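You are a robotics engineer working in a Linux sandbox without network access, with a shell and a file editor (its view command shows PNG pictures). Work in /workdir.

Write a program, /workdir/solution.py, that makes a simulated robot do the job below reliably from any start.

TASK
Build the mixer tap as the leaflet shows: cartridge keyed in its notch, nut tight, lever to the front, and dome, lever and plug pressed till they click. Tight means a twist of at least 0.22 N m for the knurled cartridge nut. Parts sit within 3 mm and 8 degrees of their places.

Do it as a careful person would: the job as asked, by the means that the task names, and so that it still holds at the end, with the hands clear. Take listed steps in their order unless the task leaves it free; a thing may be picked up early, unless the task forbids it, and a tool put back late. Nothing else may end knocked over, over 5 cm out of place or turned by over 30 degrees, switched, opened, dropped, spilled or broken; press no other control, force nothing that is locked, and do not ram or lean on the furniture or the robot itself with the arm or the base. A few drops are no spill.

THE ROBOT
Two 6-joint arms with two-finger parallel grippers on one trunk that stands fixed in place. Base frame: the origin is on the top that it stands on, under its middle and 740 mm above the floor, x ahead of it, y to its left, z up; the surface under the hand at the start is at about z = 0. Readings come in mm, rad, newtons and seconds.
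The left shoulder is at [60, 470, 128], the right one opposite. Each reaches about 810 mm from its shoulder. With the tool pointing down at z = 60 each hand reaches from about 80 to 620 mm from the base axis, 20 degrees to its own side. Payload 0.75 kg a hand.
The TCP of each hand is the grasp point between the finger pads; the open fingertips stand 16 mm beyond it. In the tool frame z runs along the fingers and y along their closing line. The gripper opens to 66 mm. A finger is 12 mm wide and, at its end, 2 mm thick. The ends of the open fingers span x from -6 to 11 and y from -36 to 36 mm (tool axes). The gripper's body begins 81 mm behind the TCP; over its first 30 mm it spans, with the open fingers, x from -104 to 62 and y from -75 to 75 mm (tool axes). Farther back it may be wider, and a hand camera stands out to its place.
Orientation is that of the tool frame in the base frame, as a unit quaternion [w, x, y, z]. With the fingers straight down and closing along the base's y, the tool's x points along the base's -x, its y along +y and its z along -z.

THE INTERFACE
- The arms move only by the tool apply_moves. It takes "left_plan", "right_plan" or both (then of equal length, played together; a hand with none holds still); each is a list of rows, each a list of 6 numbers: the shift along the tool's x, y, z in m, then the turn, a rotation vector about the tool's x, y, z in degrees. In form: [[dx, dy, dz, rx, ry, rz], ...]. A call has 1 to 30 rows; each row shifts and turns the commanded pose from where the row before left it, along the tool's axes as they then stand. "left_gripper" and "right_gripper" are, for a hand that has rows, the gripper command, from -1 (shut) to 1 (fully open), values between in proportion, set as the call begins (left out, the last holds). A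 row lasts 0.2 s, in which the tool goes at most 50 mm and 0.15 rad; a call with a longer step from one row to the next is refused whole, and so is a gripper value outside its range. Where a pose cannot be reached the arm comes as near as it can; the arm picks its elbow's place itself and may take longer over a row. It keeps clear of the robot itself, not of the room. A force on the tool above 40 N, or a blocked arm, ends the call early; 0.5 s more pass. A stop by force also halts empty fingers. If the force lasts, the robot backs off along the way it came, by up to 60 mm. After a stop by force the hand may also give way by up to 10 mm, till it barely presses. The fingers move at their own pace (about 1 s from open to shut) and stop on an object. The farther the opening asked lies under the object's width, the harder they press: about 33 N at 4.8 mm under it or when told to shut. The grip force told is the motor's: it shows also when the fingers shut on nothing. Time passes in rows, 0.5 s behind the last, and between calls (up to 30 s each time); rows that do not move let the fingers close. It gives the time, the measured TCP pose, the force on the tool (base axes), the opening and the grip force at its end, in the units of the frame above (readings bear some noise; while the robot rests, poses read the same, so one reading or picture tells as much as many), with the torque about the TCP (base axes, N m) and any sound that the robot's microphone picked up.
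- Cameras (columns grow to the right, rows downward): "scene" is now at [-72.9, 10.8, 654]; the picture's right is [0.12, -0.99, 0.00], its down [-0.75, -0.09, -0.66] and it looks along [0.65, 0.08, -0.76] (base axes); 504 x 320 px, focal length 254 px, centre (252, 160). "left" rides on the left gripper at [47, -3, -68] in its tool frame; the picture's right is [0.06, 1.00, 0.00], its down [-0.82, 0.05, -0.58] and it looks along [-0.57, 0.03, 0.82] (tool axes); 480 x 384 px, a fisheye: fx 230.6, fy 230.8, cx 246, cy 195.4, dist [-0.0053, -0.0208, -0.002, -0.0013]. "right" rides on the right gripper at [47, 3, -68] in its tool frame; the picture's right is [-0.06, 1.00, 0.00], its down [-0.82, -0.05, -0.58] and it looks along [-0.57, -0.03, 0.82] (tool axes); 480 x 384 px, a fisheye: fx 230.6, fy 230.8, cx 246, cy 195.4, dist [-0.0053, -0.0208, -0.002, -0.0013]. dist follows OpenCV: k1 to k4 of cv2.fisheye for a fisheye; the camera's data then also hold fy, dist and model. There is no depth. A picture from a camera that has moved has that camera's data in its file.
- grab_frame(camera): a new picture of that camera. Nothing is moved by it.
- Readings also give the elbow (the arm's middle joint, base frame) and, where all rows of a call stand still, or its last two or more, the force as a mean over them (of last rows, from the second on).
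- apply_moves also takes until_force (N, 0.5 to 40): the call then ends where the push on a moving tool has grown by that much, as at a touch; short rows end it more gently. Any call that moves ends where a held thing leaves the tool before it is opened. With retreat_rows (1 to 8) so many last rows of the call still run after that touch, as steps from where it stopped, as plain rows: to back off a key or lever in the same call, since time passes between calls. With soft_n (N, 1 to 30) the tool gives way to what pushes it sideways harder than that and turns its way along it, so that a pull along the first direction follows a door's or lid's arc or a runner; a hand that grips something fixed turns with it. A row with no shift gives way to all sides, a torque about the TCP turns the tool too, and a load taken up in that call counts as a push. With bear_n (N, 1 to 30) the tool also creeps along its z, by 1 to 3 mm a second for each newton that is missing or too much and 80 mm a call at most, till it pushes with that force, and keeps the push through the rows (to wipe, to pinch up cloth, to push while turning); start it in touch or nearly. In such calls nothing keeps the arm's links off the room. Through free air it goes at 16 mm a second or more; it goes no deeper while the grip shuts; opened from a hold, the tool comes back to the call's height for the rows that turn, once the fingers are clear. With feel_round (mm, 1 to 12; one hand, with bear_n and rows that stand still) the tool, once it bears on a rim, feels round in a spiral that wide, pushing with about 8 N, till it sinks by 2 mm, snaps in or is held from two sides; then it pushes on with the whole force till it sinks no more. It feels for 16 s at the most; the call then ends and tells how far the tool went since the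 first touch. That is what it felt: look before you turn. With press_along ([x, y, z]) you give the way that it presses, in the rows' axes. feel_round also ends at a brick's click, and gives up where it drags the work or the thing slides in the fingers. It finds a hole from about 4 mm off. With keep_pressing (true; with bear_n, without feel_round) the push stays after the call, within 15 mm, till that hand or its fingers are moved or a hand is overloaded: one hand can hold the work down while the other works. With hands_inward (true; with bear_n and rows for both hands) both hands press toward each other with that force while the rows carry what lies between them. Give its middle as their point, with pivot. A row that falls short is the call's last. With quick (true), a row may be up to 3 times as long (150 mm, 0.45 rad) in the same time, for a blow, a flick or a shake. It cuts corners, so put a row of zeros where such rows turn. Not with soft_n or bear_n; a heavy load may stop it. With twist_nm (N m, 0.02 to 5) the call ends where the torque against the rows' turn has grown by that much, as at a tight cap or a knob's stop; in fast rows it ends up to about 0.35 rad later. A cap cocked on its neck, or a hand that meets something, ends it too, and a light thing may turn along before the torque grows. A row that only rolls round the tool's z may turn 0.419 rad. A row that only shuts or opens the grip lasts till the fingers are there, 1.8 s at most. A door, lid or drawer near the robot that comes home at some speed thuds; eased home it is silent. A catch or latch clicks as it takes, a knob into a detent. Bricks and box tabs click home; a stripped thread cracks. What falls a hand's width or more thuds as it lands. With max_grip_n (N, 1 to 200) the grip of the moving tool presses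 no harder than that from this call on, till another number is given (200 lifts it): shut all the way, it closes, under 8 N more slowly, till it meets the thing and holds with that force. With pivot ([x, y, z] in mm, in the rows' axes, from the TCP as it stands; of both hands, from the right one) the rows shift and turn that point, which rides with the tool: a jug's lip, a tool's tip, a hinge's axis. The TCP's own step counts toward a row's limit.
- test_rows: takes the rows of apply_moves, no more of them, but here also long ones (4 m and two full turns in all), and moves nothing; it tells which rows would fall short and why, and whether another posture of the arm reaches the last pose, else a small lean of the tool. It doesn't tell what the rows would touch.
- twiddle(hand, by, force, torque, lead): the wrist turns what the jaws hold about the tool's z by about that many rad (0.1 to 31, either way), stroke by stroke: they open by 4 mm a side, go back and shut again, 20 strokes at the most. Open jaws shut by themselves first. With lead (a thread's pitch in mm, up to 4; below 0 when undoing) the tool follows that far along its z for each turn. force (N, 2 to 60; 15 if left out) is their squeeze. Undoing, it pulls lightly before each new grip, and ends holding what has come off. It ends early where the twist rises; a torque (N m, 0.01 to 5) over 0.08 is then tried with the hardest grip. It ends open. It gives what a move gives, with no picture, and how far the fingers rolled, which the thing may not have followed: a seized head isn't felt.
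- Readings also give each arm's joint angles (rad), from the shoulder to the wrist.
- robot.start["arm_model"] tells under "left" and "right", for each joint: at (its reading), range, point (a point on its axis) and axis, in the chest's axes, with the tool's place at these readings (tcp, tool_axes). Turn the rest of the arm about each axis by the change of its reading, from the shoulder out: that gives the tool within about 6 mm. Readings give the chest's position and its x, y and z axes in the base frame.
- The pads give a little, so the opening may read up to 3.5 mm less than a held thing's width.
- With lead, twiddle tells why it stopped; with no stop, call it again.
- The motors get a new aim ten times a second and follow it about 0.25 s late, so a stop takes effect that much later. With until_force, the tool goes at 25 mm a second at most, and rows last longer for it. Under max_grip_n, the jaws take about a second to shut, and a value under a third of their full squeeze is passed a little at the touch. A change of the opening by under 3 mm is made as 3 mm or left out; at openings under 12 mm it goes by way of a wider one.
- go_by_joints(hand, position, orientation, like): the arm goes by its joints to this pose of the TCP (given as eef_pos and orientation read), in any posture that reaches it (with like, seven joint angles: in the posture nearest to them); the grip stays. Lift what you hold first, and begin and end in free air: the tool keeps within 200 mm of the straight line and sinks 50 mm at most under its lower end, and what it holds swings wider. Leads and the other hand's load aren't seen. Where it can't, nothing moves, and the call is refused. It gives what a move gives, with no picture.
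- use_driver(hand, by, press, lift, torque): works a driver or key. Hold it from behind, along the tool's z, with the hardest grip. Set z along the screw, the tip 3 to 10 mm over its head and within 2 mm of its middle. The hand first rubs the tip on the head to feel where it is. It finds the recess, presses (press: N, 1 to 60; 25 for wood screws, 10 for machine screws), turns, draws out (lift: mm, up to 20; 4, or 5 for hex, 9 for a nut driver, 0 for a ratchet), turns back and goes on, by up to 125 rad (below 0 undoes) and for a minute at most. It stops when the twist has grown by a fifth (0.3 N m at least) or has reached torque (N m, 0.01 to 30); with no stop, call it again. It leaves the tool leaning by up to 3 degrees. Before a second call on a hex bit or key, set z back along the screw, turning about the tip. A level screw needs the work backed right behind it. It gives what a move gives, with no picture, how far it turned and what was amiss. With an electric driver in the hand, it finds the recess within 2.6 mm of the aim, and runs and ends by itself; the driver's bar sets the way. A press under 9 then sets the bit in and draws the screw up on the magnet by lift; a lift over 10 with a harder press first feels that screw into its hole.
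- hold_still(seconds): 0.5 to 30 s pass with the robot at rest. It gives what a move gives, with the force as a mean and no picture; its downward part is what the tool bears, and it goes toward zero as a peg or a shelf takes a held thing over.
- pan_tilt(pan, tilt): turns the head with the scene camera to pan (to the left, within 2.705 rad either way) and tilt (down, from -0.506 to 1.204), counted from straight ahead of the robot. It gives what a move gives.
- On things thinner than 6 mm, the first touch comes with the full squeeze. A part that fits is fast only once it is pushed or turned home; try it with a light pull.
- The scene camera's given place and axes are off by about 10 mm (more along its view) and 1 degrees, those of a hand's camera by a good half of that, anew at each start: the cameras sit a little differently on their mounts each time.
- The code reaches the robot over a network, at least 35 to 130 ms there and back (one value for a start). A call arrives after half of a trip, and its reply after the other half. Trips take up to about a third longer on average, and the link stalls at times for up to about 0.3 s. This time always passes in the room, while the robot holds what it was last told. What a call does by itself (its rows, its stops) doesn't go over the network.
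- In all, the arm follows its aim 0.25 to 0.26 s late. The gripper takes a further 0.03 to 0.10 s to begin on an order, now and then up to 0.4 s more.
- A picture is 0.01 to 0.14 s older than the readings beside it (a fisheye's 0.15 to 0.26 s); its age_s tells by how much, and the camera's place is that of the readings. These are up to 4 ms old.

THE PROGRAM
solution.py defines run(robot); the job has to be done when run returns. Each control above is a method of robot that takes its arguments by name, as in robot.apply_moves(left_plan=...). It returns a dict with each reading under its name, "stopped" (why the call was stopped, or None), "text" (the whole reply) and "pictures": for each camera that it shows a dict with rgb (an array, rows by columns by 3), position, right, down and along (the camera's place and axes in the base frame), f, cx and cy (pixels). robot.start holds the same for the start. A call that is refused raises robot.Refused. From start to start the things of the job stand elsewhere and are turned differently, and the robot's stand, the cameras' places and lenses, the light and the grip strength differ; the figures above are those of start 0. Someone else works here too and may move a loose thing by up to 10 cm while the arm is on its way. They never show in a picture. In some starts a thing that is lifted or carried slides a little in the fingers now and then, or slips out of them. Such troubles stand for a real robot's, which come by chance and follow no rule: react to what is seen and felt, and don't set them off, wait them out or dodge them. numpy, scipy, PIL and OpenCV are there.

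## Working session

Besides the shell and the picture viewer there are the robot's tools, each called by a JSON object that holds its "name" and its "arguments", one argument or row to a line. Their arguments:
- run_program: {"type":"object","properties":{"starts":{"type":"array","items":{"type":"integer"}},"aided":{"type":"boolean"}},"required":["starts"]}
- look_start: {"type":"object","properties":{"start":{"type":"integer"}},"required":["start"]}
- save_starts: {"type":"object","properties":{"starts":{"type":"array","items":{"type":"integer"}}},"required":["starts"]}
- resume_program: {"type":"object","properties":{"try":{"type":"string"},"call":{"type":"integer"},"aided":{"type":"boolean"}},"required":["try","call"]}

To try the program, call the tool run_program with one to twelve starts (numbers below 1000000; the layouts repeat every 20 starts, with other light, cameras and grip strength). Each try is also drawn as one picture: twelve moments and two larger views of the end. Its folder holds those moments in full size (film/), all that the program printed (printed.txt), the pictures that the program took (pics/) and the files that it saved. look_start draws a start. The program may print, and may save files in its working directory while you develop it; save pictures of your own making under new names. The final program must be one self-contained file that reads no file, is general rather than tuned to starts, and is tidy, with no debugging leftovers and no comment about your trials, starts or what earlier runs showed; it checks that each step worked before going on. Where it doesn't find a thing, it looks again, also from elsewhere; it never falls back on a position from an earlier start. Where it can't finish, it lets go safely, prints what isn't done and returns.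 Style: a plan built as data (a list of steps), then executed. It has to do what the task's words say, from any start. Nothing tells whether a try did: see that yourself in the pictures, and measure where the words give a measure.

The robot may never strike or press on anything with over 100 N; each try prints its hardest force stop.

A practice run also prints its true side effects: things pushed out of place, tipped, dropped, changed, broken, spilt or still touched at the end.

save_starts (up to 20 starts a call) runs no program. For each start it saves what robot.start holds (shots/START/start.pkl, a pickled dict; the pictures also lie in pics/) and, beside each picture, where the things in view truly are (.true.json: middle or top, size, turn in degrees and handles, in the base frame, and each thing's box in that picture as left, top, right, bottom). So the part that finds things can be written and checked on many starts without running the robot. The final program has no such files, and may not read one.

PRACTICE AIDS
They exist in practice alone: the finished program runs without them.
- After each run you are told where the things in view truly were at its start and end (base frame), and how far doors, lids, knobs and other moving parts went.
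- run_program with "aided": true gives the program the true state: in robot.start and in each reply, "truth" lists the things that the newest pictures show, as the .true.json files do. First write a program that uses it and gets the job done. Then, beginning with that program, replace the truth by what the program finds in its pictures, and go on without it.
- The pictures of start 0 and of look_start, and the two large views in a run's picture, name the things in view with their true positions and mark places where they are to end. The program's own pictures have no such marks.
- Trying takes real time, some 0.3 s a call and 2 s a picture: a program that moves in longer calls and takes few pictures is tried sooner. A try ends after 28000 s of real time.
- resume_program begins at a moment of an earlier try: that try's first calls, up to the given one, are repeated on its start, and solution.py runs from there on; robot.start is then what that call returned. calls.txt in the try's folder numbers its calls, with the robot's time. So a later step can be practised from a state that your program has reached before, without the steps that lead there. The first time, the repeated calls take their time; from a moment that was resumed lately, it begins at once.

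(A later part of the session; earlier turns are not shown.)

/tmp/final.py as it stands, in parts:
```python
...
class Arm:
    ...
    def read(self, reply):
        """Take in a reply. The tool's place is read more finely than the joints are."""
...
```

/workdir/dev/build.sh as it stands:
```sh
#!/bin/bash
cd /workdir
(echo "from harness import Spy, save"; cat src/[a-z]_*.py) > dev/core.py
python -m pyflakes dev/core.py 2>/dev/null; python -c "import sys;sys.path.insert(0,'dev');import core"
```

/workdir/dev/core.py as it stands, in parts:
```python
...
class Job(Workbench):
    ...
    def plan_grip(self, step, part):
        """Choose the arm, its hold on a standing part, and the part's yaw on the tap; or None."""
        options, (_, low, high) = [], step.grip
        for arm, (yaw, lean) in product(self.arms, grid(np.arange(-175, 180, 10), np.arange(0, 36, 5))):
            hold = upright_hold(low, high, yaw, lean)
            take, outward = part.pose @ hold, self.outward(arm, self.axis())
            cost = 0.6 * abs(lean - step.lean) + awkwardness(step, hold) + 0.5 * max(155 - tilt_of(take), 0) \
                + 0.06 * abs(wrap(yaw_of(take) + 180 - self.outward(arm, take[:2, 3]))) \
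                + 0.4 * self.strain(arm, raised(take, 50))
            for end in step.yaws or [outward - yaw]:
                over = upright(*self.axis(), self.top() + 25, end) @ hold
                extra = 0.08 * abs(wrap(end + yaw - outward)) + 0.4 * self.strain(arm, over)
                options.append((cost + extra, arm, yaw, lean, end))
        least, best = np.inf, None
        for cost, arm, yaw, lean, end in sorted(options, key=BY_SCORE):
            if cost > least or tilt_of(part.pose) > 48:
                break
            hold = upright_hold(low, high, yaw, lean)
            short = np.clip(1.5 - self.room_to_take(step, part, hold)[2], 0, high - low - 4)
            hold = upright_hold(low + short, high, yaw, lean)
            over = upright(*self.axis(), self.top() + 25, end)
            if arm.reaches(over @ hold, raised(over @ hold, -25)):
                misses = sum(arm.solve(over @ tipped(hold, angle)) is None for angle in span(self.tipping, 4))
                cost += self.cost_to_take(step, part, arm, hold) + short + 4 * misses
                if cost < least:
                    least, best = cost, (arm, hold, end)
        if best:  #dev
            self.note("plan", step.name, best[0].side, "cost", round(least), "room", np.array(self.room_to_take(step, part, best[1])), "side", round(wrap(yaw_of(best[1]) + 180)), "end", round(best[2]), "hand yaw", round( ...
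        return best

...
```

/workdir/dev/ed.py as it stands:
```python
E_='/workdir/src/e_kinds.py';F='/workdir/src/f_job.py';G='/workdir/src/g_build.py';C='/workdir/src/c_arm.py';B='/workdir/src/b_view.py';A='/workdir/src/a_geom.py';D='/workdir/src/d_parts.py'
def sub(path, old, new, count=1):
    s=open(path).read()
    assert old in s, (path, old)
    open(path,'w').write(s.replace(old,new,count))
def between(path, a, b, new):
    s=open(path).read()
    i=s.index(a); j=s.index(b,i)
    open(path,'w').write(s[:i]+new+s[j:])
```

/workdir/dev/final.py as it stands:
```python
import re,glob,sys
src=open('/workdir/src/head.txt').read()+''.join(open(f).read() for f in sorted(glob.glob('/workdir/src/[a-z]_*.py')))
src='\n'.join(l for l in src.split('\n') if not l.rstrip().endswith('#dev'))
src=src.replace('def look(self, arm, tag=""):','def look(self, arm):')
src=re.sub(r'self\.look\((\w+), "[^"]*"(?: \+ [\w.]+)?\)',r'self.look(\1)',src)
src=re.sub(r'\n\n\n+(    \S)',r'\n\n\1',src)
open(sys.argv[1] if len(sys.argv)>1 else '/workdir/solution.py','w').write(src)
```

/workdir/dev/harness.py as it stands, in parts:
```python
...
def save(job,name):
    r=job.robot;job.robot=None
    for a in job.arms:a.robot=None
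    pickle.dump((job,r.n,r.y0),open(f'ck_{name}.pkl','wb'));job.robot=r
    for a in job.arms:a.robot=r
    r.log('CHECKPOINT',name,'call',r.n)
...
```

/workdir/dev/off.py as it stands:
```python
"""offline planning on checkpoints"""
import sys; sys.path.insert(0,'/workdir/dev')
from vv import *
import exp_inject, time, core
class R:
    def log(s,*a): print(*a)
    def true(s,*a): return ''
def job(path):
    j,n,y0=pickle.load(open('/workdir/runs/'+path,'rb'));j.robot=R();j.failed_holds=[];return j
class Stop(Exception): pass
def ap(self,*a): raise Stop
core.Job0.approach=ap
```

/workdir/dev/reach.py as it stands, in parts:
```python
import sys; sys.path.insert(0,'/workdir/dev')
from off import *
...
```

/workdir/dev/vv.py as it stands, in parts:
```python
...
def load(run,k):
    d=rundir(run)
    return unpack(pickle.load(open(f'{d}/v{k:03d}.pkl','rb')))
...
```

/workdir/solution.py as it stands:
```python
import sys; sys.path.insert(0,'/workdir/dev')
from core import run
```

```bash
cd /workdir; python - <<'EOF'
import sys; sys.path.insert(0,'/workdir/dev')
from ed import *
sub(G,"short + 4 * misses","short + 2 * misses ** 2")
EOF
bash dev/build.sh; (timeout 570 python dev/reach.py 2 053 052 049 047 046 045 > /tmp/r2.txt 2>&1 &  timeout 570 python dev/reach.py 7,3,4,8 053 047 > /tmp/r7.txt 2>&1; wait); cut -c1-110 /tmp/r2.txt; echo; awk '{ $1=""; print}' /tmp/r7.txt | cut -c1-110 | sed 's/dist [0-9]* //; s/any end.*//' | sort | uniq -c
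```

```text
/045_start49 spout left dist 496 side 125 lean 20 end 165 strain 0 tol 34 28 any end 42 28
/045_start52 spout left dist 457 side 125 lean 15 end 180 strain 0 tol 40 34 any end 42 36
/045_start53 spout left dist 451 side 125 lean 15 end 180 strain 0 tol 40 36 any end 42 38
/045_start54 spout left dist 538 side 125 lean 30 end 180 strain 0 tol 32 24 any end 36 24
/045_start55 spout right dist 489 side -55 lean 35 end 150 strain 0 tol 34 42 any end 42 42
/045_start56 spout right dist 481 side -55 lean 35 end 150 strain 0 tol 32 42 any end 42 42
/045_start57 spout left dist 517 side 55 lean 20 end 195 strain 0 tol 42 32 any end 42 42
/045_start58 spout left dist 519 side 125 lean 20 end 165 strain 0 tol 34 26 any end 42 26
/045_start59 spout left dist 504 side 125 lean 20 end 165 strain 0 tol 34 26 any end 42 28
/045_start60 spout left dist 493 side 125 lean 20 end 165 strain 0 tol 34 26 any end 42 28
/046_start61 spout left dist 501 side 125 lean 20 end 165 strain 0 tol 34 26 any end 42 28
/046_start62 spout left dist 497 side 125 lean 20 end 165 strain 0 tol 36 26 any end 42 26
/046_start63 spout left dist 512 side 125 lean 20 end 165 strain 0 tol 36 26 any end 42 26
/046_start64 spout right dist 493 side -55 lean 35 end 150 strain 0 tol 32 42 any end 42 42
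/046_start65 spout left dist 501 side 125 lean 20 end 165 strain 0 tol 36 26 any end 42 26
/046_start66 spout left dist 509 side 125 lean 20 end 165 strain 0 tol 34 28 any end 42 28
/046_start67 spout right dist 478 side -55 lean 35 end 150 strain 0 tol 30 42 any end 42 42
/046_start68 spout left dist 503 side 125 lean 20 end 150 strain 0 tol 42 26 any end 42 26
/047_start69 spout left dist 519 side 125 lean 20 end 165 strain 0 tol 34 28 any end 42 28
/047_start70 spout right dist 475 side -55 lean 35 end 150 strain 0 tol 30 42 any end 42 42
/047_start71 spout left dist 506 side 125 lean 20 end 165 strain 0 tol 34 26 any end 42 28
/047_start72 spout left dist 461 side 125 lean 15 end 180 strain 0 tol 40 34 any end 42 36
/047_start73 spout left dist 457 side 125 lean 15 end 165 strain 0 tol 40 36 any end 42 38
/047_start74 spout right dist 479 side -55 lean 35 end 150 strain 0 tol 28 42 any end 42 42
/047_start75 spout right dist 473 side -55 lean 35 end 150 strain 0 tol 34 42 any end 42 42
/047_start76 spout right dist 487 side -55 lean 35 end 150 strain 0 tol 32 42 any end 42 42
/049_start77 spout left dist 491 side 55 lean 20 end 195 strain 0 tol 42 32 any end 42 42
/049_start78 spout left dist 503 side 125 lean 20 end 165 strain 0 tol 34 26 any end 42 28
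/049_start79 spout left dist 514 side 125 lean 20 end 165 strain 0 tol 34 28 any end 42 28
/049_start80 spout left dist 504 side 125 lean 20 end 165 strain 0 tol 34 26 any end 42 28
/049_start81 spout left dist 490 side 125 lean 20 end 165 strain 0 tol 36 26 any end 42 28
/049_start82 spout left dist 504 side 125 lean 20 end 165 strain 0 tol 36 26 any end 42 26
/049_start84 spout right dist 477 side -55 lean 35 end 150 strain 0 tol 32 42 any end 42 42
052_start103 spout left dist 527 side 125 lean 20 end 165 strain 0 tol 36 26 any end 42 26
052_start104 spout right dist 493 side -55 lean 35 end 150 strain 0 tol 32 42 any end 42 42
053_start121 spout left dist 503 side 125 lean 20 end 165 strain 0 tol 36 26 any end 42 28
053_start124 spout right dist 489 side -55 lean 35 end 150 strain 0 tol 32 42 any end 42 42
053_start125 spout left dist 488 side 125 lean 20 end 165 strain 0 tol 36 26 any end 42 26
053_start126 spout left dist 526 side 125 lean 20 end 165 strain 0 tol 34 26 any end 42 28
053_start128 spout left dist 500 side 125 lean 20 end 150 strain 0 tol 42 26 any end 42 26
053_start130 spout right dist 459 side -55 lean 35 end 150 strain 0 tol 30 42 any end 42 42
053_start136 spout right dist 477 side -55 lean 35 end 150 strain 0 tol 32 42 any end 42 42
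053_start137 spout left dist 503 side 55 lean 20 end 195 strain 0 tol 42 32 any end 42 42

      1  cartridge left side 145 lean 15 end 180 strain 0 tol 42 36 
      1  cartridge left side 145 lean 15 end 180 strain 0 tol 42 40 
      1  cartridge right side -145 lean 15 end 180 strain 0 tol 42 16 
      1  cartridge right side -145 lean 15 end 180 strain 0 tol 42 36 
      1  cartridge right side -145 lean 15 end 180 strain 1 tol 42 16 
      1  cartridge right side -155 lean 10 end 180 strain 0 tol 42 30 
      1  cartridge right side -155 lean 15 end 180 strain 0 tol 42 18 
      1  cartridge right side -155 lean 15 end 180 strain 1 tol 42 18 
      1  cartridge right side -155 lean 20 end 180 strain 0 tol 42 22 
      1  cartridge right side -155 lean 20 end 180 strain 2 tol 42 22 
      1  cartridge right side -165 lean 15 end 180 strain 0 tol 42 18 
      4  cartridge right side -175 lean 15 end 180 strain 0 tol 42 42 
      1  cartridge right side 175 lean 15 end 180 strain 0 tol 42 42 
      1  lever left side 25 lean 30 end 180 strain 0 tol 42 42 
      1  lever left side 35 lean 30 end 180 strain 0 tol 42 42 
      1  lever right side -145 lean 15 end 180 strain 6 tol 42 14 
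      1  lever right side -155 lean 20 end 180 strain 0 tol 42 18 
      1  lever right side -155 lean 20 end 180 strain 0 tol 42 20 
      1  lever right side -155 lean 20 end 180 strain 10 tol 42 20 
      1  lever right side -155 lean 20 end 180 strain 3 tol 42 18 
      1  lever right side -155 lean 20 end 180 strain 8 tol 42 18 
      1  lever right side -165 lean 10 end 180 strain 0 tol 42 32 
      1  lever right side -165 lean 20 end 180 strain 0 tol 42 18 
      2  lever right side -175 lean 10 end 180 strain 0 tol 42 40 
      2  lever right side -175 lean 10 end 180 strain 0 tol 42 42 
      1  lever right side -175 lean 10 end 180 strain 3 tol 42 34 
      1  plug right side 35 lean 10 end 26 strain 0 tol 42 22 
      1  plug right side 35 lean 10 end 27 strain 0 tol 42 24 
      1  plug right side 35 lean 10 end 28 strain 0 tol 42 22 
      1  plug right side 35 lean 10 end 30 strain 0 tol 42 22 
      1  plug right side 35 lean 10 end 31 strain 0 tol 42 24 
      1  plug right side 35 lean 30 end 33 strain 2 tol 28 18 
      1  plug right side 45 lean 10 end 19 strain 0 tol 42 20 
      1  plug right side 45 lean 15 end 20 strain 0 tol 42 12 
      1  plug right side 45 lean 15 end 20 strain 3 tol 42 14 
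      1  plug right side 45 lean 20 end 22 strain 0 tol 38 18 
      4  plug right side 45 lean 20 end 23 strain 0 tol 38 18 
      1  plug right side 45 lean 30 end 22 strain 1 tol 30 16 
      1  white ring left side -35 lean 20 end -34 strain 0 tol 32 18 
      1  white ring left side -45 lean 15 end -15 strain 0 tol 34 38 
      1  white ring left side -45 lean 15 end -18 strain 0 tol 34 40 
      1  white ring left side -45 lean 15 end -18 strain 0 tol 36 24 
      1  white ring left side -45 lean 15 end -18 strain 0 tol 36 26 
      1  white ring left side -55 lean 15 end -10 strain 0 tol 34 26 
      1  white ring left side -55 lean 15 end -10 strain 0 tol 34 28 
      1  white ring left side -55 lean 15 end -11 strain 0 tol 34 26 
      1  white ring left side -55 lean 15 end -11 strain 0 tol 34 28 
      1  white ring left side -55 lean 15 end -12 strain 0 tol 36 14 
      1  white ring left side -55 lean 15 end -13 strain 0 tol 36 14 
      1  white ring left side -55 lean 15 end -13 strain 0 tol 36 26 
      1  white ring left side -55 lean 15 end -14 strain 0 tol 36 14 
      1  white ring left side -55 lean 20 end -10 strain 6 tol 32 18 
      1  white ring left side -55 lean 20 end -11 strain 4 tol 32 18 
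      1  white ring left side -55 lean 20 end -11 strain 5 tol 30 20 
```

```bash
cd /workdir; python dev/final.py; cp solution.py old/final_b.py; python -c "import ast;ast.parse(open('solution.py').read())"; awk 'length>125' solution.py | wc -l; grep -nE "#dev|note\(|Spy|save\(|open\(|truth|\.true" solution.py; diff old/final_a.py solution.py
```

```text
0
1142a1143,1147
> def tipped(hold, angle):
>     """A hold after the part has tipped between the pads."""
>     return hold @ pose(PADS, (0, angle, 0)) @ pose(-PADS)
> 
> 
1184c1189
<         self.guide, self.snaps_before, self.failed_holds = self.parts[0], 0, []
---
>         self.guide, self.snaps_before, self.failed_holds, self.tipping = self.parts[0], 0, [], 0
1455a1461,1462
> # How far (degrees) a heavy part is apt to tip between the pads; the arm needs reach to spare for it.
> TIPPING = {"spout": 28, "lever": 16}
1553,1555c1560,1563
<             put = upright(*self.axis(), self.top(), end) @ hold
<             if arm.reaches(put, raised(put, 25)):
<                 cost += self.cost_to_take(step, part, arm, hold) + short
---
>             over = upright(*self.axis(), self.top() + 25, end)
>             if arm.reaches(over @ hold, raised(over @ hold, -25)):
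>                 misses = sum(arm.solve(over @ tipped(hold, angle)) is None for angle in span(self.tipping, 4))
>                 cost += self.cost_to_take(step, part, arm, hold) + short + 2 * misses ** 2
1905a1914
>             self.tipping = TIPPING.get(step.name, 12) + 4 * min(attempt, 4)
```

{"name": "run_program", "arguments": {
  "starts": [110,111,112,113,114,115,116,117,118,119]
}}

```text
start 110: the program ran to its end; ended at 616 s after 457 calls; force stops 0; side effects: none; picture: runs/054_start110/film.png
truly, at the start (base frame, mm): black base ring middle [245.0, 95.0, 26.0], turned -90.0 degrees; white slide ring middle [245.0, 190.0, 23.0], turned -90.0 degrees; white slide ring middle [330.0, 150.0, 23.0], turned -90.0 degrees; swivel spout middle [420.0, 137.0, 60.0], turned 90.0 degrees; blue tap cartridge middle [226.0, -174.0, 47.0], turned 144.0 degrees; knurled cartridge nut middle [245.0, -260.0, 22.0], turned -90.0 degrees; chrome dome middle [330.0, -175.0, 35.0], turned -90.0 degrees; tap lever middle [420.0, -143.0, 37.0], turned 0.0 degrees; red lever plug middle [330.0, -265.0, 19.0], turned -90.0 degrees; tap body middle [275.0, -40.0, 68.0], turned -90.0 degrees; tap parts board middle [330.0, -40.0, 28.0], turned -90.0 degrees; folded blue t-shirt middle [391.0, -497.0, 29.0], turned -89.0 degrees; folded blue t-shirt middle [397.0, -493.0, 9.0], turned -91.0 degrees; mixer tap leaflet middle [650.0, 31.0, 133.0], turned -89.0 degrees; blue work t-shirt middle [378.0, 429.0, 54.0], its own corners (two of the hem, then the upper outer ends) [[467.0, 399.0, 2.0], [418.0, 418.0, 1.0], [481.0, 490.0, 16.0], [451.0, 472.0, 5.0]], the middle of its top edge [348.0, 434.0, 98.0], 10% lying open
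truly, at the end (base frame, mm): black base ring middle [275.0, -40.0, 30.0], turned -59.0 degrees; white slide ring middle [276.0, -40.0, 95.0], turned -95.0 degrees; white slide ring middle [275.0, -40.0, 39.0], turned -59.0 degrees; swivel spout middle [274.0, -111.0, 84.0], turned -91.0 degrees; blue tap cartridge middle [273.0, -40.0, 126.0], turned -90.0 degrees; knurled cartridge nut middle [275.0, -40.0, 125.0], turned -76.0 degrees; chrome dome middle [275.0, -40.0, 122.0], turned -71.0 degrees; tap lever middle [238.0, -40.0, 167.0], turned -90.0 degrees; red lever plug middle [275.0, -40.0, 173.0], turned -61.0 degrees; blue work t-shirt middle [378.0, 429.0, 54.0], its own corners (two of the hem, then the upper outer ends) [[467.0, 399.0, 2.0], [418.0, 418.0, 1.0], [481.0, 490.0, 16.0], [451.0, 472.0, 5.0]], the middle of its top edge [348.0, 434.0, 98.0], 10% lying open; folded blue t-shirt middle [391.0, -497.0, 29.0], turned -89.0 degrees; folded blue t-shirt middle [397.0, -493.0, 9.0], turned -91.0 degrees; tap body middle [275.0, -40.0, 68.0], turned -90.0 degrees; tap parts board middle [330.0, -40.0, 28.0], turned -90.0 degrees

start 111: the program ran to its end; ended at 673 s after 502 calls; force stops 0; side effects: none; picture: runs/054_start111/film.png
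truly, at the start (base frame, mm): black base ring middle [245.0, 145.0, 26.0], turned -90.0 degrees; white slide ring middle [245.0, 240.0, 23.0], turned -90.0 degrees; white slide ring middle [330.0, 200.0, 23.0], turned -90.0 degrees; swivel spout middle [420.0, 187.0, 60.0], turned 90.0 degrees; blue tap cartridge middle [244.0, -116.0, 47.0], turned -55.0 degrees; knurled cartridge nut middle [245.0, -210.0, 22.0], turned -90.0 degrees; chrome dome middle [330.0, -125.0, 35.0], turned -90.0 degrees; tap lever middle [440.0, -57.0, 31.0], turned 157.0 degrees; red lever plug middle [330.0, -215.0, 19.0], turned -90.0 degrees; tap body middle [275.0, 10.0, 68.0], turned -90.0 degrees; tap parts board middle [330.0, 10.0, 28.0], turned -90.0 degrees; mixer tap leaflet middle [653.0, 28.0, 133.0], turned -94.0 degrees; blue work t-shirt middle [378.0, 479.0, 54.0], its own corners (two of the hem, then the upper outer ends) [[467.0, 449.0, 2.0], [418.0, 468.0, 1.0], [481.0, 540.0, 16.0], [451.0, 522.0, 5.0]], the middle of its top edge [349.0, 484.0, 98.0], 10% lying open; folded blue t-shirt middle [391.0, -447.0, 29.0], turned -89.0 degrees
truly, at the end (base frame, mm): black base ring middle [275.0, 11.0, 30.0], turned -97.0 degrees; white slide ring middle [275.0, 10.0, 95.0], turned -90.0 degrees; white slide ring middle [275.0, 11.0, 39.0], turned -97.0 degrees; swivel spout middle [273.0, -61.0, 84.0], turned -91.0 degrees; chrome dome middle [274.0, 11.0, 122.0], turned -72.0 degrees; tap lever middle [237.0, 12.0, 167.0], turned -91.0 degrees; red lever plug middle [274.0, 11.0, 173.0], turned -68.0 degrees; blue work t-shirt middle [378.0, 479.0, 54.0], its own corners (two of the hem, then the upper outer ends) [[467.0, 449.0, 2.0], [418.0, 468.0, 1.0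], [481.0, 540.0, 16.0], [451.0, 522.0, 5.0]], the middle of its top edge [349.0, 484.0, 98.0], 10% lying open; folded blue t-shirt middle [391.0, -447.0, 29.0], turned -89.0 degrees; folded blue t-shirt middle [397.0, -443.0, 9.0], turned -91.0 degrees; tap body middle [274.0, 11.0, 68.0], turned -90.0 degrees; tap parts board middle [330.0, 10.0, 28.0], turned -90.0 degrees

start 112: the program ran to its end; ended at 913 s after 654 calls; force stops 1, the hardest at 40 N; side effects: none; picture: runs/054_start112/film.png
truly, at the start (base frame, mm): black base ring middle [245.0, 195.0, 26.0], turned -90.0 degrees; white slide ring middle [245.0, 290.0, 23.0], turned -90.0 degrees; white slide ring middle [330.0, 250.0, 23.0], turned -90.0 degrees; swivel spout middle [420.0, 237.0, 60.0], turned 90.0 degrees; blue tap cartridge middle [244.0, -66.0, 47.0], turned -55.0 degrees; knurled cartridge nut middle [245.0, -160.0, 22.0], turned -90.0 degrees; chrome dome middle [330.0, -75.0, 35.0], turned -90.0 degrees; tap lever middle [420.0, -43.0, 37.0], turned 0.0 degrees; red lever plug middle [336.0, -159.0, 19.0], turned 77.0 degrees; tap body middle [275.0, 60.0, 68.0], turned -90.0 degrees; tap parts board middle [330.0, 60.0, 28.0], turned -90.0 degrees; mixer tap leaflet middle [591.0, 21.0, 133.0], turned -95.0 degrees; folded blue t-shirt middle [391.0, -397.0, 29.0], turned -89.0 degrees; folded blue t-shirt middle [397.0, -393.0, 9.0], turned -91.0 degrees; blue work t-shirt middle [378.0, 529.0, 54.0], its own corners (two of the hem, then the upper outer ends) [[467.0, 499.0, 2.0], [418.0, 518.0, 1.0], [481.0, 590.0, 16.0], [451.0, 572.0, 5.0]], the middle of its top edge [349.0, 534.0, 98.0], 10% lying open
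truly, at the end (base frame, mm): black base ring middle [275.0, 60.0, 30.0], turned -92.0 degrees; white slide ring middle [275.0, 59.0, 95.0], turned -101.0 degrees; white slide ring middle [275.0, 60.0, 39.0], turned -92.0 degrees; swivel spout middle [273.0, -12.0, 84.0], turned -91.0 degrees; chrome dome middle [275.0, 60.0, 122.0], turned -120.0 degrees; tap lever middle [237.0, 59.0, 167.0], turned -90.0 degrees; red lever plug middle [274.0, 59.0, 173.0], turned 101.0 degrees; blue work t-shirt middle [378.0, 529.0, 54.0], its own corners (two of the hem, then the upper outer ends) [[467.0, 499.0, 2.0], [418.0, 518.0, 1.0], [481.0, 590.0, 16.0], [451.0, 572.0, 5.0]], the middle of its top edge [349.0, 534.0, 98.0], 10% lying open; folded blue t-shirt middle [391.0, -397.0, 29.0], turned -89.0 degrees; folded blue t-shirt middle [397.0, -393.0, 9.0], turned -91.0 degrees; tap body middle [275.0, 60.0, 68.0], turned -90.0 degrees; tap parts board middle [330.0, 60.0, 28.0], turned -90.0 degrees
nut: the nut is no longer where it was
dome: the dome has slipped out of the hand

start 113: the program ran to its end; ended at 755 s after 545 calls; force stops 0; side effects: none; picture: runs/054_start113/film.png
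truly, at the start (base frame, mm): black base ring middle [245.0, 195.0, 26.0], turned -90.0 degrees; white slide ring middle [245.0, 290.0, 23.0], turned -90.0 degrees; white slide ring middle [330.0, 250.0, 23.0], turned -90.0 degrees; swivel spout middle [420.0, 237.0, 60.0], turned 90.0 degrees; blue tap cartridge middle [244.0, -66.0, 47.0], turned -55.0 degrees; knurled cartridge nut middle [245.0, -160.0, 22.0], turned -90.0 degrees; chrome dome middle [330.0, -75.0, 35.0], turned -90.0 degrees; tap lever middle [420.0, -43.0, 37.0], turned 0.0 degrees; red lever plug middle [330.0, -165.0, 19.0], turned -90.0 degrees; tap body middle [275.0, 60.0, 68.0], turned -90.0 degrees; tap parts board middle [330.0, 60.0, 28.0], turned -90.0 degrees; mixer tap leaflet middle [622.0, 80.0, 133.0], turned -89.0 degrees; folded blue t-shirt middle [391.0, -397.0, 29.0], turned -89.0 degrees; folded blue t-shirt middle [397.0, -393.0, 9.0], turned -91.0 degrees; blue work t-shirt middle [378.0, 529.0, 54.0], its own corners (two of the hem, then the upper outer ends) [[467.0, 499.0, 2.0], [418.0, 518.0, 1.0], [481.0, 590.0, 16.0], [451.0, 572.0, 5.0]], the middle of its top edge [349.0, 534.0, 98.0], 10% lying open
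truly, at the end (base frame, mm): black base ring middle [275.0, 60.0, 30.0], turned -91.0 degrees; white slide ring middle [275.0, 60.0, 95.0], turned -85.0 degrees; white slide ring middle [275.0, 61.0, 39.0], turned -115.0 degrees; swivel spout middle [274.0, -11.0, 84.0], turned -90.0 degrees; chrome dome middle [275.0, 60.0, 122.0], turned -90.0 degrees; tap lever middle [237.0, 62.0, 167.0], turned -92.0 degrees; red lever plug middle [274.0, 61.0, 173.0], turned -68.0 degrees; blue work t-shirt middle [378.0, 529.0, 54.0], its own corners (two of the hem, then the upper outer ends) [[467.0, 499.0, 2.0], [418.0, 518.0, 1.0], [481.0, 590.0, 16.0], [451.0, 572.0, 5.0]], the middle of its top edge [349.0, 534.0, 98.0], 10% lying open; folded blue t-shirt middle [391.0, -397.0, 29.0], turned -89.0 degrees; folded blue t-shirt middle [397.0, -393.0, 9.0], turned -91.0 degrees; tap body middle [275.0, 60.0, 68.0], turned -90.0 degrees; tap parts board middle [330.0, 60.0, 28.0], turned -90.0 degrees
white ring: the white ring is not in the hand as it should be

start 114: the program ran to its end; ended at 604 s after 457 calls; force stops 0; side effects: none; picture: runs/054_start114/film.png
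truly, at the start (base frame, mm): black base ring middle [245.0, 95.0, 26.0], turned -90.0 degrees; white slide ring middle [245.0, 190.0, 23.0], turned -90.0 degrees; white slide ring middle [330.0, 150.0, 23.0], turned -90.0 degrees; swivel spout middle [420.0, 137.0, 60.0], turned 90.0 degrees; blue tap cartridge middle [244.0, -166.0, 47.0], turned -55.0 degrees; knurled cartridge nut middle [245.0, -260.0, 22.0], turned -90.0 degrees; chrome dome middle [330.0, -175.0, 35.0], turned -90.0 degrees; tap lever middle [420.0, -143.0, 37.0], turned 0.0 degrees; red lever plug middle [315.0, -236.0, 19.0], turned 64.0 degrees; tap body middle [275.0, -40.0, 68.0], turned -90.0 degrees; tap parts board middle [330.0, -40.0, 28.0], turned -90.0 degrees; mixer tap leaflet middle [646.0, 58.0, 133.0], turned -93.0 degrees; folded blue t-shirt middle [391.0, -497.0, 29.0], turned -89.0 degrees; folded blue t-shirt middle [397.0, -493.0, 9.0], turned -91.0 degrees; blue work t-shirt middle [378.0, 429.0, 54.0], its own corners (two of the hem, then the upper outer ends) [[467.0, 399.0, 2.0], [418.0, 418.0, 1.0], [481.0, 490.0, 16.0], [451.0, 472.0, 5.0]], the middle of its top edge [348.0, 434.0, 98.0], 10% lying open
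truly, at the end (base frame, mm): black base ring middle [276.0, -41.0, 30.0], turned -76.0 degrees; white slide ring middle [276.0, -41.0, 95.0], turned -91.0 degrees; white slide ring middle [275.0, -40.0, 39.0], turned -63.0 degrees; swivel spout middle [275.0, -112.0, 84.0], turned -90.0 degrees; blue tap cartridge middle [274.0, -40.0, 126.0], turned -90.0 degrees; knurled cartridge nut middle [275.0, -41.0, 125.0], turned -80.0 degrees; chrome dome middle [275.0, -41.0, 122.0], turned -73.0 degrees; tap lever middle [239.0, -40.0, 167.0], turned -90.0 degrees; red lever plug middle [276.0, -40.0, 173.0], turned 91.0 degrees; blue work t-shirt middle [378.0, 429.0, 54.0], its own corners (two of the hem, then the upper outer ends) [[467.0, 399.0, 2.0], [418.0, 418.0, 1.0], [481.0, 490.0, 16.0], [451.0, 472.0, 5.0]], the middle of its top edge [348.0, 434.0, 98.0], 10% lying open; folded blue t-shirt middle [391.0, -497.0, 29.0], turned -89.0 degrees; folded blue t-shirt middle [397.0, -493.0, 9.0], turned -91.0 degrees; tap body middle [275.0, -41.0, 68.0], turned -90.0 degrees; tap parts board middle [330.0, -41.0, 28.0], turned -90.0 degrees

start 115: the program ran to its end; ended at 638 s after 453 calls; force stops 0; side effects: none; picture: runs/054_start115/film.png
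truly, at the start (base frame, mm): black base ring middle [245.0, 95.0, 26.0], turned -90.0 degrees; white slide ring middle [245.0, 190.0, 23.0], turned -90.0 degrees; white slide ring middle [330.0, 150.0, 23.0], turned -90.0 degrees; swivel spout middle [420.0, 137.0, 60.0], turned 90.0 degrees; blue tap cartridge middle [231.0, -171.0, 47.0], turned -19.0 degrees; knurled cartridge nut middle [245.0, -260.0, 22.0], turned -90.0 degrees; chrome dome middle [330.0, -175.0, 35.0], turned -90.0 degrees; tap lever middle [420.0, -143.0, 37.0], turned 0.0 degrees; red lever plug middle [330.0, -265.0, 19.0], turned -90.0 degrees; tap body middle [275.0, -40.0, 68.0], turned -90.0 degrees; tap parts board middle [330.0, -40.0, 28.0], turned -90.0 degrees; folded blue t-shirt middle [391.0, -497.0, 29.0], turned -89.0 degrees; folded blue t-shirt middle [397.0, -493.0, 9.0], turned -91.0 degrees; mixer tap leaflet middle [652.0, 20.0, 133.0], turned -91.0 degrees; blue work t-shirt middle [378.0, 429.0, 54.0], its own corners (two of the hem, then the upper outer ends) [[467.0, 399.0, 2.0], [418.0, 418.0, 1.0], [481.0, 490.0, 16.0], [451.0, 472.0, 5.0]], the middle of its top edge [348.0, 434.0, 98.0], 10% lying open
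truly, at the end (base frame, mm): black base ring middle [275.0, -39.0, 30.0], turned -62.0 degrees; white slide ring middle [276.0, -40.0, 95.0], turned -90.0 degrees; white slide ring middle [275.0, -39.0, 39.0], turned -32.0 degrees; swivel spout middle [274.0, -111.0, 84.0], turned -91.0 degrees; blue tap cartridge middle [273.0, -39.0, 126.0], turned -90.0 degrees; knurled cartridge nut middle [275.0, -40.0, 125.0], turned -77.0 degrees; chrome dome middle [275.0, -40.0, 122.0], turned -77.0 degrees; tap lever middle [237.0, -39.0, 167.0], turned -90.0 degrees; red lever plug middle [274.0, -39.0, 173.0], turned -62.0 degrees; blue work t-shirt middle [378.0, 429.0, 54.0], its own corners (two of the hem, then the upper outer ends) [[467.0, 399.0, 2.0], [418.0, 418.0, 1.0], [481.0, 490.0, 16.0], [451.0, 472.0, 5.0]], the middle of its top edge [348.0, 434.0, 98.0], 10% lying open; folded blue t-shirt middle [391.0, -497.0, 29.0], turned -89.0 degrees; folded blue t-shirt middle [397.0, -493.0, 9.0], turned -91.0 degrees; tap body middle [275.0, -40.0, 68.0], turned -90.0 degrees; tap parts board middle [330.0, -40.0, 28.0], turned -90.0 degrees

start 116: the program ran to its end; ended at 652 s after 470 calls; force stops 0; side effects: none; picture: runs/054_start116/film.png
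truly, at the start (base frame, mm): black base ring middle [245.0, 95.0, 26.0], turned -90.0 degrees; white slide ring middle [245.0, 190.0, 23.0], turned -90.0 degrees; white slide ring middle [330.0, 150.0, 23.0], turned -90.0 degrees; swivel spout middle [420.0, 137.0, 60.0], turned 90.0 degrees; blue tap cartridge middle [244.0, -166.0, 47.0], turned -55.0 degrees; knurled cartridge nut middle [245.0, -260.0, 22.0], turned -90.0 degrees; chrome dome middle [330.0, -175.0, 35.0], turned -90.0 degrees; tap lever middle [420.0, -125.0, 31.0], turned -159.0 degrees; red lever plug middle [324.0, -280.0, 19.0], turned 50.0 degrees; tap body middle [275.0, -40.0, 68.0], turned -90.0 degrees; tap parts board middle [330.0, -40.0, 28.0], turned -90.0 degrees; folded blue t-shirt middle [391.0, -497.0, 29.0], turned -89.0 degrees; folded blue t-shirt middle [397.0, -493.0, 9.0], turned -91.0 degrees; mixer tap leaflet middle [636.0, 37.0, 133.0], turned -82.0 degrees
truly, at the end (base frame, mm): black base ring middle [274.0, -40.0, 30.0], turned -92.0 degrees; white slide ring middle [274.0, -40.0, 95.0], turned -77.0 degrees; white slide ring middle [274.0, -40.0, 39.0], turned -92.0 degrees; swivel spout middle [273.0, -111.0, 84.0], turned -91.0 degrees; blue tap cartridge middle [272.0, -40.0, 126.0], turned -91.0 degrees; knurled cartridge nut middle [274.0, -40.0, 125.0], turned -79.0 degrees; chrome dome middle [274.0, -40.0, 122.0], turned -72.0 degrees; tap lever middle [237.0, -41.0, 167.0], turned -88.0 degrees; red lever plug middle [274.0, -40.0, 173.0], turned 77.0 degrees; blue work t-shirt middle [378.0, 429.0, 54.0], its own corners (two of the hem, then the upper outer ends) [[467.0, 399.0, 2.0], [418.0, 418.0, 1.0], [481.0, 490.0, 16.0], [451.0, 472.0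, 5.0]], the middle of its top edge [348.0, 434.0, 98.0], 10% lying open; folded blue t-shirt middle [391.0, -497.0, 29.0], turned -89.0 degrees; folded blue t-shirt middle [397.0, -493.0, 9.0], turned -91.0 degrees; tap body middle [274.0, -40.0, 68.0], turned -90.0 degrees; tap parts board middle [330.0, -40.0, 28.0], turned -90.0 degrees

start 117: the program ran to its end; ended at 692 s after 511 calls; force stops 1, the hardest at 40 N; side effects: none; picture: runs/054_start117/film.png
truly, at the start (base frame, mm): black base ring middle [245.0, 145.0, 26.0], turned -90.0 degrees; white slide ring middle [245.0, 240.0, 23.0], turned -90.0 degrees; white slide ring middle [330.0, 200.0, 23.0], turned -90.0 degrees; swivel spout middle [434.0, 164.0, 57.0], turned -103.0 degrees; blue tap cartridge middle [244.0, -116.0, 47.0], turned -55.0 degrees; knurled cartridge nut middle [245.0, -210.0, 22.0], turned -90.0 degrees; chrome dome middle [348.0, -133.0, 35.0], turned -180.0 degrees; tap lever middle [420.0, -93.0, 37.0], turned 0.0 degrees; red lever plug middle [330.0, -215.0, 19.0], turned -90.0 degrees; tap body middle [275.0, 10.0, 68.0], turned -90.0 degrees; tap parts board middle [330.0, 10.0, 28.0], turned -90.0 degrees; mixer tap leaflet middle [613.0, -8.0, 133.0], turned -90.0 degrees; folded blue t-shirt middle [391.0, -447.0, 29.0], turned -89.0 degrees; folded blue t-shirt middle [397.0, -443.0, 9.0], turned -91.0 degrees; blue work t-shirt middle [378.0, 479.0, 54.0], its own corners (two of the hem, then the upper outer ends) [[467.0, 449.0, 2.0], [418.0, 468.0, 1.0], [481.0, 540.0, 16.0], [451.0, 522.0, 5.0]], the middle of its top edge [349.0, 484.0, 98.0], 10% lying open
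truly, at the end (base frame, mm): black base ring middle [275.0, 11.0, 30.0], turned -91.0 degrees; white slide ring middle [275.0, 10.0, 95.0], turned -84.0 degrees; white slide ring middle [275.0, 10.0, 39.0], turned -91.0 degrees; swivel spout middle [273.0, -61.0, 84.0], turned -91.0 degrees; chrome dome middle [275.0, 11.0, 122.0], turned -171.0 degrees; tap lever middle [238.0, 10.0, 167.0], turned -90.0 degrees; red lever plug middle [275.0, 10.0, 173.0], turned -71.0 degrees; blue work t-shirt middle [378.0, 479.0, 54.0], its own corners (two of the hem, then the upper outer ends) [[467.0, 449.0, 2.0], [418.0, 468.0, 1.0], [481.0, 540.0, 16.0], [451.0, 522.0, 5.0]], the middle of its top edge [349.0, 484.0, 98.0], 10% lying open; folded blue t-shirt middle [391.0, -447.0, 29.0], turned -89.0 degrees; folded blue t-shirt middle [397.0, -443.0, 9.0], turned -91.0 degrees; tap body middle [275.0, 11.0, 68.0], turned -90.0 degrees; tap parts board middle [330.0, 10.0, 28.0], turned -90.0 degrees

start 118: the program ran to its end; ended at 868 s after 613 calls; force stops 0; side effects: none; picture: runs/054_start118/film.png
truly, at the start (base frame, mm): black base ring middle [245.0, 145.0, 26.0], turned -90.0 degrees; white slide ring middle [245.0, 240.0, 23.0], turned -90.0 degrees; white slide ring middle [330.0, 200.0, 23.0], turned -90.0 degrees; swivel spout middle [420.0, 187.0, 60.0], turned 90.0 degrees; blue tap cartridge middle [241.0, -89.0, 47.0], turned -174.0 degrees; knurled cartridge nut middle [245.0, -210.0, 22.0], turned -90.0 degrees; chrome dome middle [339.0, -111.0, 35.0], turned 8.0 degrees; tap lever middle [420.0, -93.0, 37.0], turned 0.0 degrees; red lever plug middle [343.0, -210.0, 19.0], turned -146.0 degrees; tap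 body middle [275.0, 10.0, 68.0], turned -90.0 degrees; tap parts board middle [330.0, 10.0, 28.0], turned -90.0 degrees; mixer tap leaflet middle [580.0, 30.0, 133.0], turned -89.0 degrees; folded blue t-shirt middle [391.0, -447.0, 29.0], turned -89.0 degrees; blue work t-shirt middle [378.0, 479.0, 54.0], its own corners (two of the hem, then the upper outer ends) [[467.0, 449.0, 2.0], [418.0, 468.0, 1.0], [481.0, 540.0, 16.0], [451.0, 522.0, 5.0]], the middle of its top edge [349.0, 484.0, 98.0], 10% lying open; folded blue t-shirt middle [397.0, -443.0, 9.0], turned -91.0 degrees
truly, at the end (base frame, mm): black base ring middle [275.0, 11.0, 30.0], turned -100.0 degrees; white slide ring middle [275.0, 10.0, 95.0], turned -69.0 degrees; white slide ring middle [275.0, 11.0, 39.0], turned -100.0 degrees; swivel spout middle [273.0, -61.0, 84.0], turned -91.0 degrees; knurled cartridge nut middle [275.0, 10.0, 125.0], turned -101.0 degrees; chrome dome middle [275.0, 10.0, 122.0], turned 21.0 degrees; tap lever middle [238.0, 9.0, 167.0], turned -88.0 degrees; red lever plug middle [275.0, 11.0, 173.0], turned -125.0 degrees; blue work t-shirt middle [378.0, 479.0, 54.0], its own corners (two of the hem, then the upper outer ends) [[467.0, 449.0, 2.0], [418.0, 468.0, 1.0], [481.0, 540.0, 16.0], [451.0, 522.0, 5.0]], the middle of its top edge [349.0, 484.0, 98.0], 10% lying open; folded blue t-shirt middle [391.0, -447.0, 29.0], turned -89.0 degrees; folded blue t-shirt middle [397.0, -443.0, 9.0], turned -91.0 degrees; tap body middle [275.0, 10.0, 68.0], turned -90.0 degrees; tap parts board middle [330.0, 10.0, 28.0], turned -90.0 degrees
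cartridge: the cartridge has slipped out of the hand

start 119: the program ran to its end; ended at 719 s after 506 calls; force stops 0; side effects: none; picture: runs/054_start119/film.png
truly, at the start (base frame, mm): black base ring middle [245.0, 145.0, 26.0], turned -90.0 degrees; white slide ring middle [245.0, 240.0, 23.0], turned -90.0 degrees; white slide ring middle [330.0, 200.0, 23.0], turned -90.0 degrees; swivel spout middle [420.0, 187.0, 60.0], turned 90.0 degrees; blue tap cartridge middle [259.0, -135.0, 47.0], turned -89.0 degrees; knurled cartridge nut middle [245.0, -210.0, 22.0], turned -90.0 degrees; chrome dome middle [330.0, -125.0, 35.0], turned -90.0 degrees; tap lever middle [420.0, -93.0, 37.0], turned 0.0 degrees; red lever plug middle [317.0, -218.0, 19.0], turned 37.0 degrees; tap body middle [275.0, 10.0, 68.0], turned -90.0 degrees; tap parts board middle [330.0, 10.0, 28.0], turned -90.0 degrees; mixer tap leaflet middle [636.0, 42.0, 133.0], turned -94.0 degrees; folded blue t-shirt middle [391.0, -447.0, 29.0], turned -89.0 degrees; folded blue t-shirt middle [397.0, -443.0, 9.0], turned -91.0 degrees; blue work t-shirt middle [378.0, 479.0, 54.0], its own corners (two of the hem, then the upper outer ends) [[467.0, 449.0, 2.0], [418.0, 468.0, 1.0], [481.0, 540.0, 16.0], [451.0, 522.0, 5.0]], the middle of its top edge [349.0, 484.0, 98.0], 10% lying open
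truly, at the end (base frame, mm): black base ring middle [247.0, 69.0, 40.0], turned -162.0 degrees; white slide ring middle [248.0, 65.0, 106.0], turned -175.0 degrees; white slide ring middle [248.0, 68.0, 49.0], turned -162.0 degrees; swivel spout middle [190.0, 106.0, 96.0], turned 146.0 degrees; chrome dome middle [249.0, 64.0, 132.0], turned -146.0 degrees; tap lever middle [237.0, 98.0, 179.0], turned -159.0 degrees; red lever plug middle [250.0, 63.0, 184.0], turned -14.0 degrees; blue work t-shirt middle [378.0, 479.0, 54.0], its own corners (two of the hem, then the upper outer ends) [[467.0, 449.0, 2.0], [418.0, 468.0, 1.0], [481.0, 540.0, 16.0], [451.0, 522.0, 5.0]], the middle of its top edge [349.0, 484.0, 98.0], 10% lying open; folded blue t-shirt middle [391.0, -447.0, 29.0], turned -89.0 degrees; folded blue t-shirt middle [397.0, -443.0, 9.0], turned -91.0 degrees; tap body middle [248.0, 67.0, 79.0], turned -156.0 degrees; tap parts board middle [330.0, 10.0, 28.0], turned -90.0 degrees
```

View /workdir/runs/054_start119/film.png

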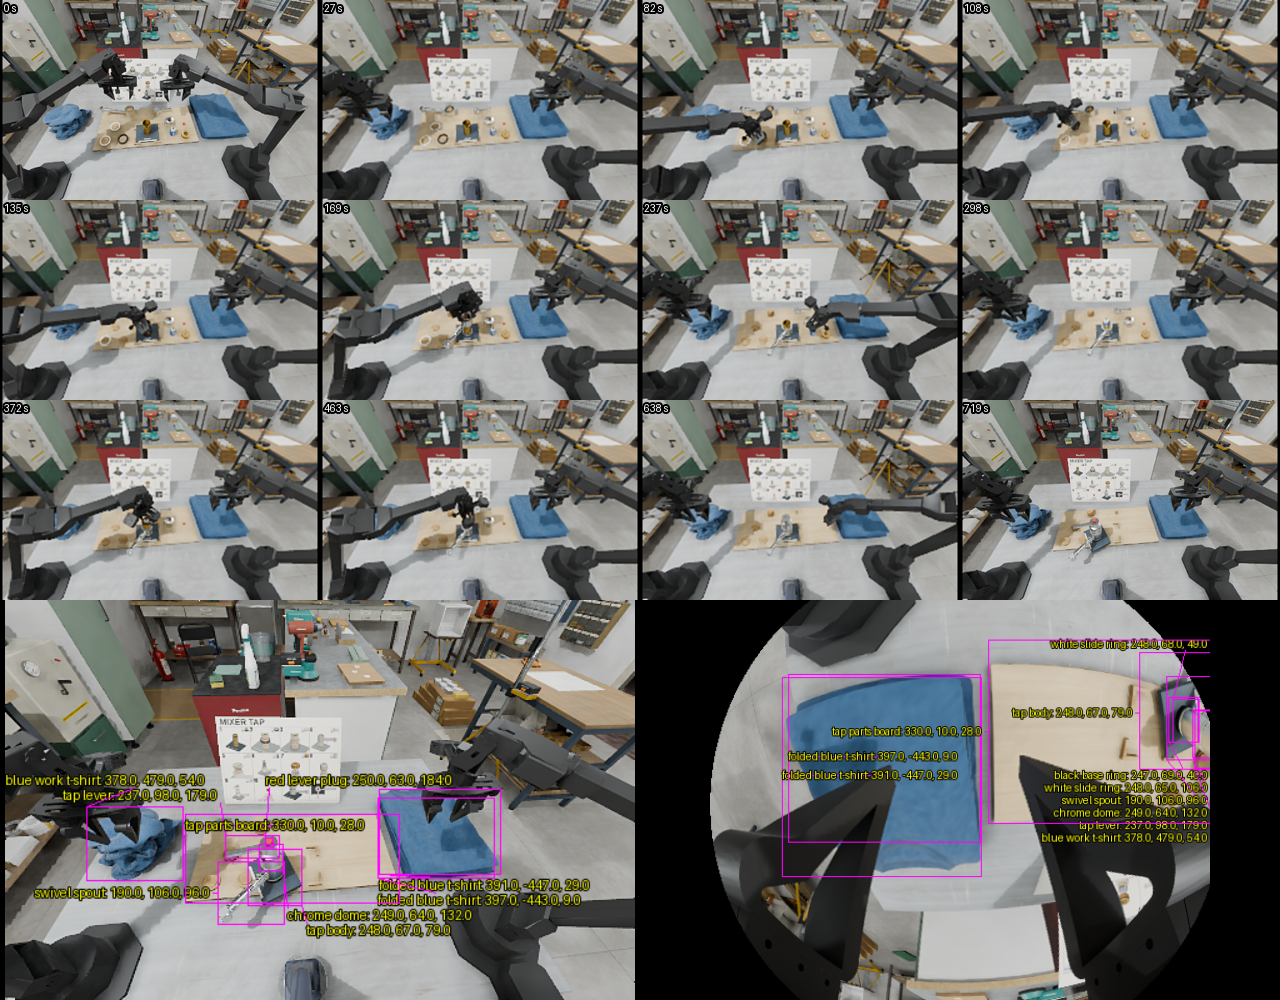

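```bash
cd /workdir; ls runs/054_start119 runs/054_start119/film; ls runs/054_start119/pics | tail -8; cat runs/054_start119/printed.txt; tail -60 runs/054_start119/calls.txt | cut -c1-170
```

```text
runs/054_start119:
calls.txt
film
film.png
pics
printed.txt
solution.py

runs/054_start119/film:
00_0s.png
01_27s.png
02_82s.png
03_108s.png
04_135s.png
05_169s.png
06_237s.png
07_298s.png
08_372s.png
09_463s.png
10_638s.png
11_719s.png
522_left.json
522_left.png
533_left.json
533_left.png
539_right.json
539_right.png
548_right.json
548_right.png
447 634.3 s apply_moves
448 634.4 s grab_frame
449 635.8 s apply_moves
450 635.9 s grab_frame
451 637.5 s apply_moves
452 637.6 s grab_frame
453 642.0 s apply_moves
454 642.1 s grab_frame
455 643.3 s apply_moves
456 644.4 s apply_moves
457 644.5 s grab_frame
458 645.7 s apply_moves
459 646.7 s apply_moves
460 647.8 s apply_moves
461 648.8 s apply_moves
462 649.9 s apply_moves
463 650.0 s grab_frame
464 651.6 s apply_moves
465 653.0 s apply_moves
466 654.5 s apply_moves
467 655.5 s apply_moves
468 656.6 s apply_moves
469 658.0 s apply_moves
470 658.1 s grab_frame
471 659.5 s apply_moves
472 663.6 s apply_moves
473 664.4 s go_by_joints
474 667.5 s apply_moves
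475 669.8 s apply_moves
476 669.9 s grab_frame
477 671.7 s apply_moves
478 672.9 s apply_moves
479 677.2 s apply_moves
480 678.3 s apply_moves
481 679.4 s apply_moves
482 680.4 s apply_moves
483 681.5 s apply_moves
484 682.7 s apply_moves
485 684.4 s apply_moves
486 684.5 s grab_frame
487 685.8 s apply_moves
488 690.6 s apply_moves
489 691.4 s go_by_joints
490 694.5 s apply_moves
491 696.7 s apply_moves
492 696.9 s grab_frame
493 698.6 s apply_moves
494 699.8 s apply_moves
495 703.9 s apply_moves
496 705.0 s apply_moves
497 706.0 s apply_moves
498 707.2 s apply_moves
499 708.9 s apply_moves
500 709.0 s grab_frame
501 710.0 s apply_moves
502 710.8 s apply_moves
503 715.9 s apply_moves
504 716.7 s go_by_joints
505 717.8 s apply_moves
506 718.6 s go_by_joints
```

```bash
cd /workdir; ls runs/054_start119/pics/*.png | tail -8; python - <<'EOF'
import glob,json
from PIL import Image,ImageDraw
fs=sorted(glob.glob('runs/054_start119/pics/*.png'))[-6:]
W=Image.new('RGB',(480*3,384*2))
for k,f in enumerate(fs):
    im=Image.open(f).convert('RGB');ImageDraw.Draw(im).text((5,5),f[-14:],fill='yellow');W.paste(im,(480*(k%3),384*(k//3)))
    j=json.load(open(f[:-3]+'json'));print(f[-14:],j.get('position'),j.get('along'))
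W.save('/tmp/m.png')
EOF
```

```text
runs/054_start119/pics/500_right.png
runs/054_start119/pics/503_right.png
runs/054_start119/pics/509_right.png
runs/054_start119/pics/516_right.png
runs/054_start119/pics/522_left.png
runs/054_start119/pics/533_left.png
runs/054_start119/pics/539_right.png
runs/054_start119/pics/548_right.png
/509_right.png [244.3, -56.3, 246.5] [0.3356, 0.7666, -0.5474]
/516_right.png [245.7, -57.8, 265.9] [0.3336, 0.7713, -0.5421]
s/522_left.png [118.9, 98.9, 220.5] [0.595, -0.318, -0.7381]
s/533_left.png [123.6, -77.6, 211.0] [0.5512, 0.3772, -0.7443]
/539_right.png [109.1, -81.0, 215.9] [0.6519, 0.3516, -0.6718]
/548_right.png [270.9, -176.7, 211.4] [0.0292, 0.7877, -0.6153]
```

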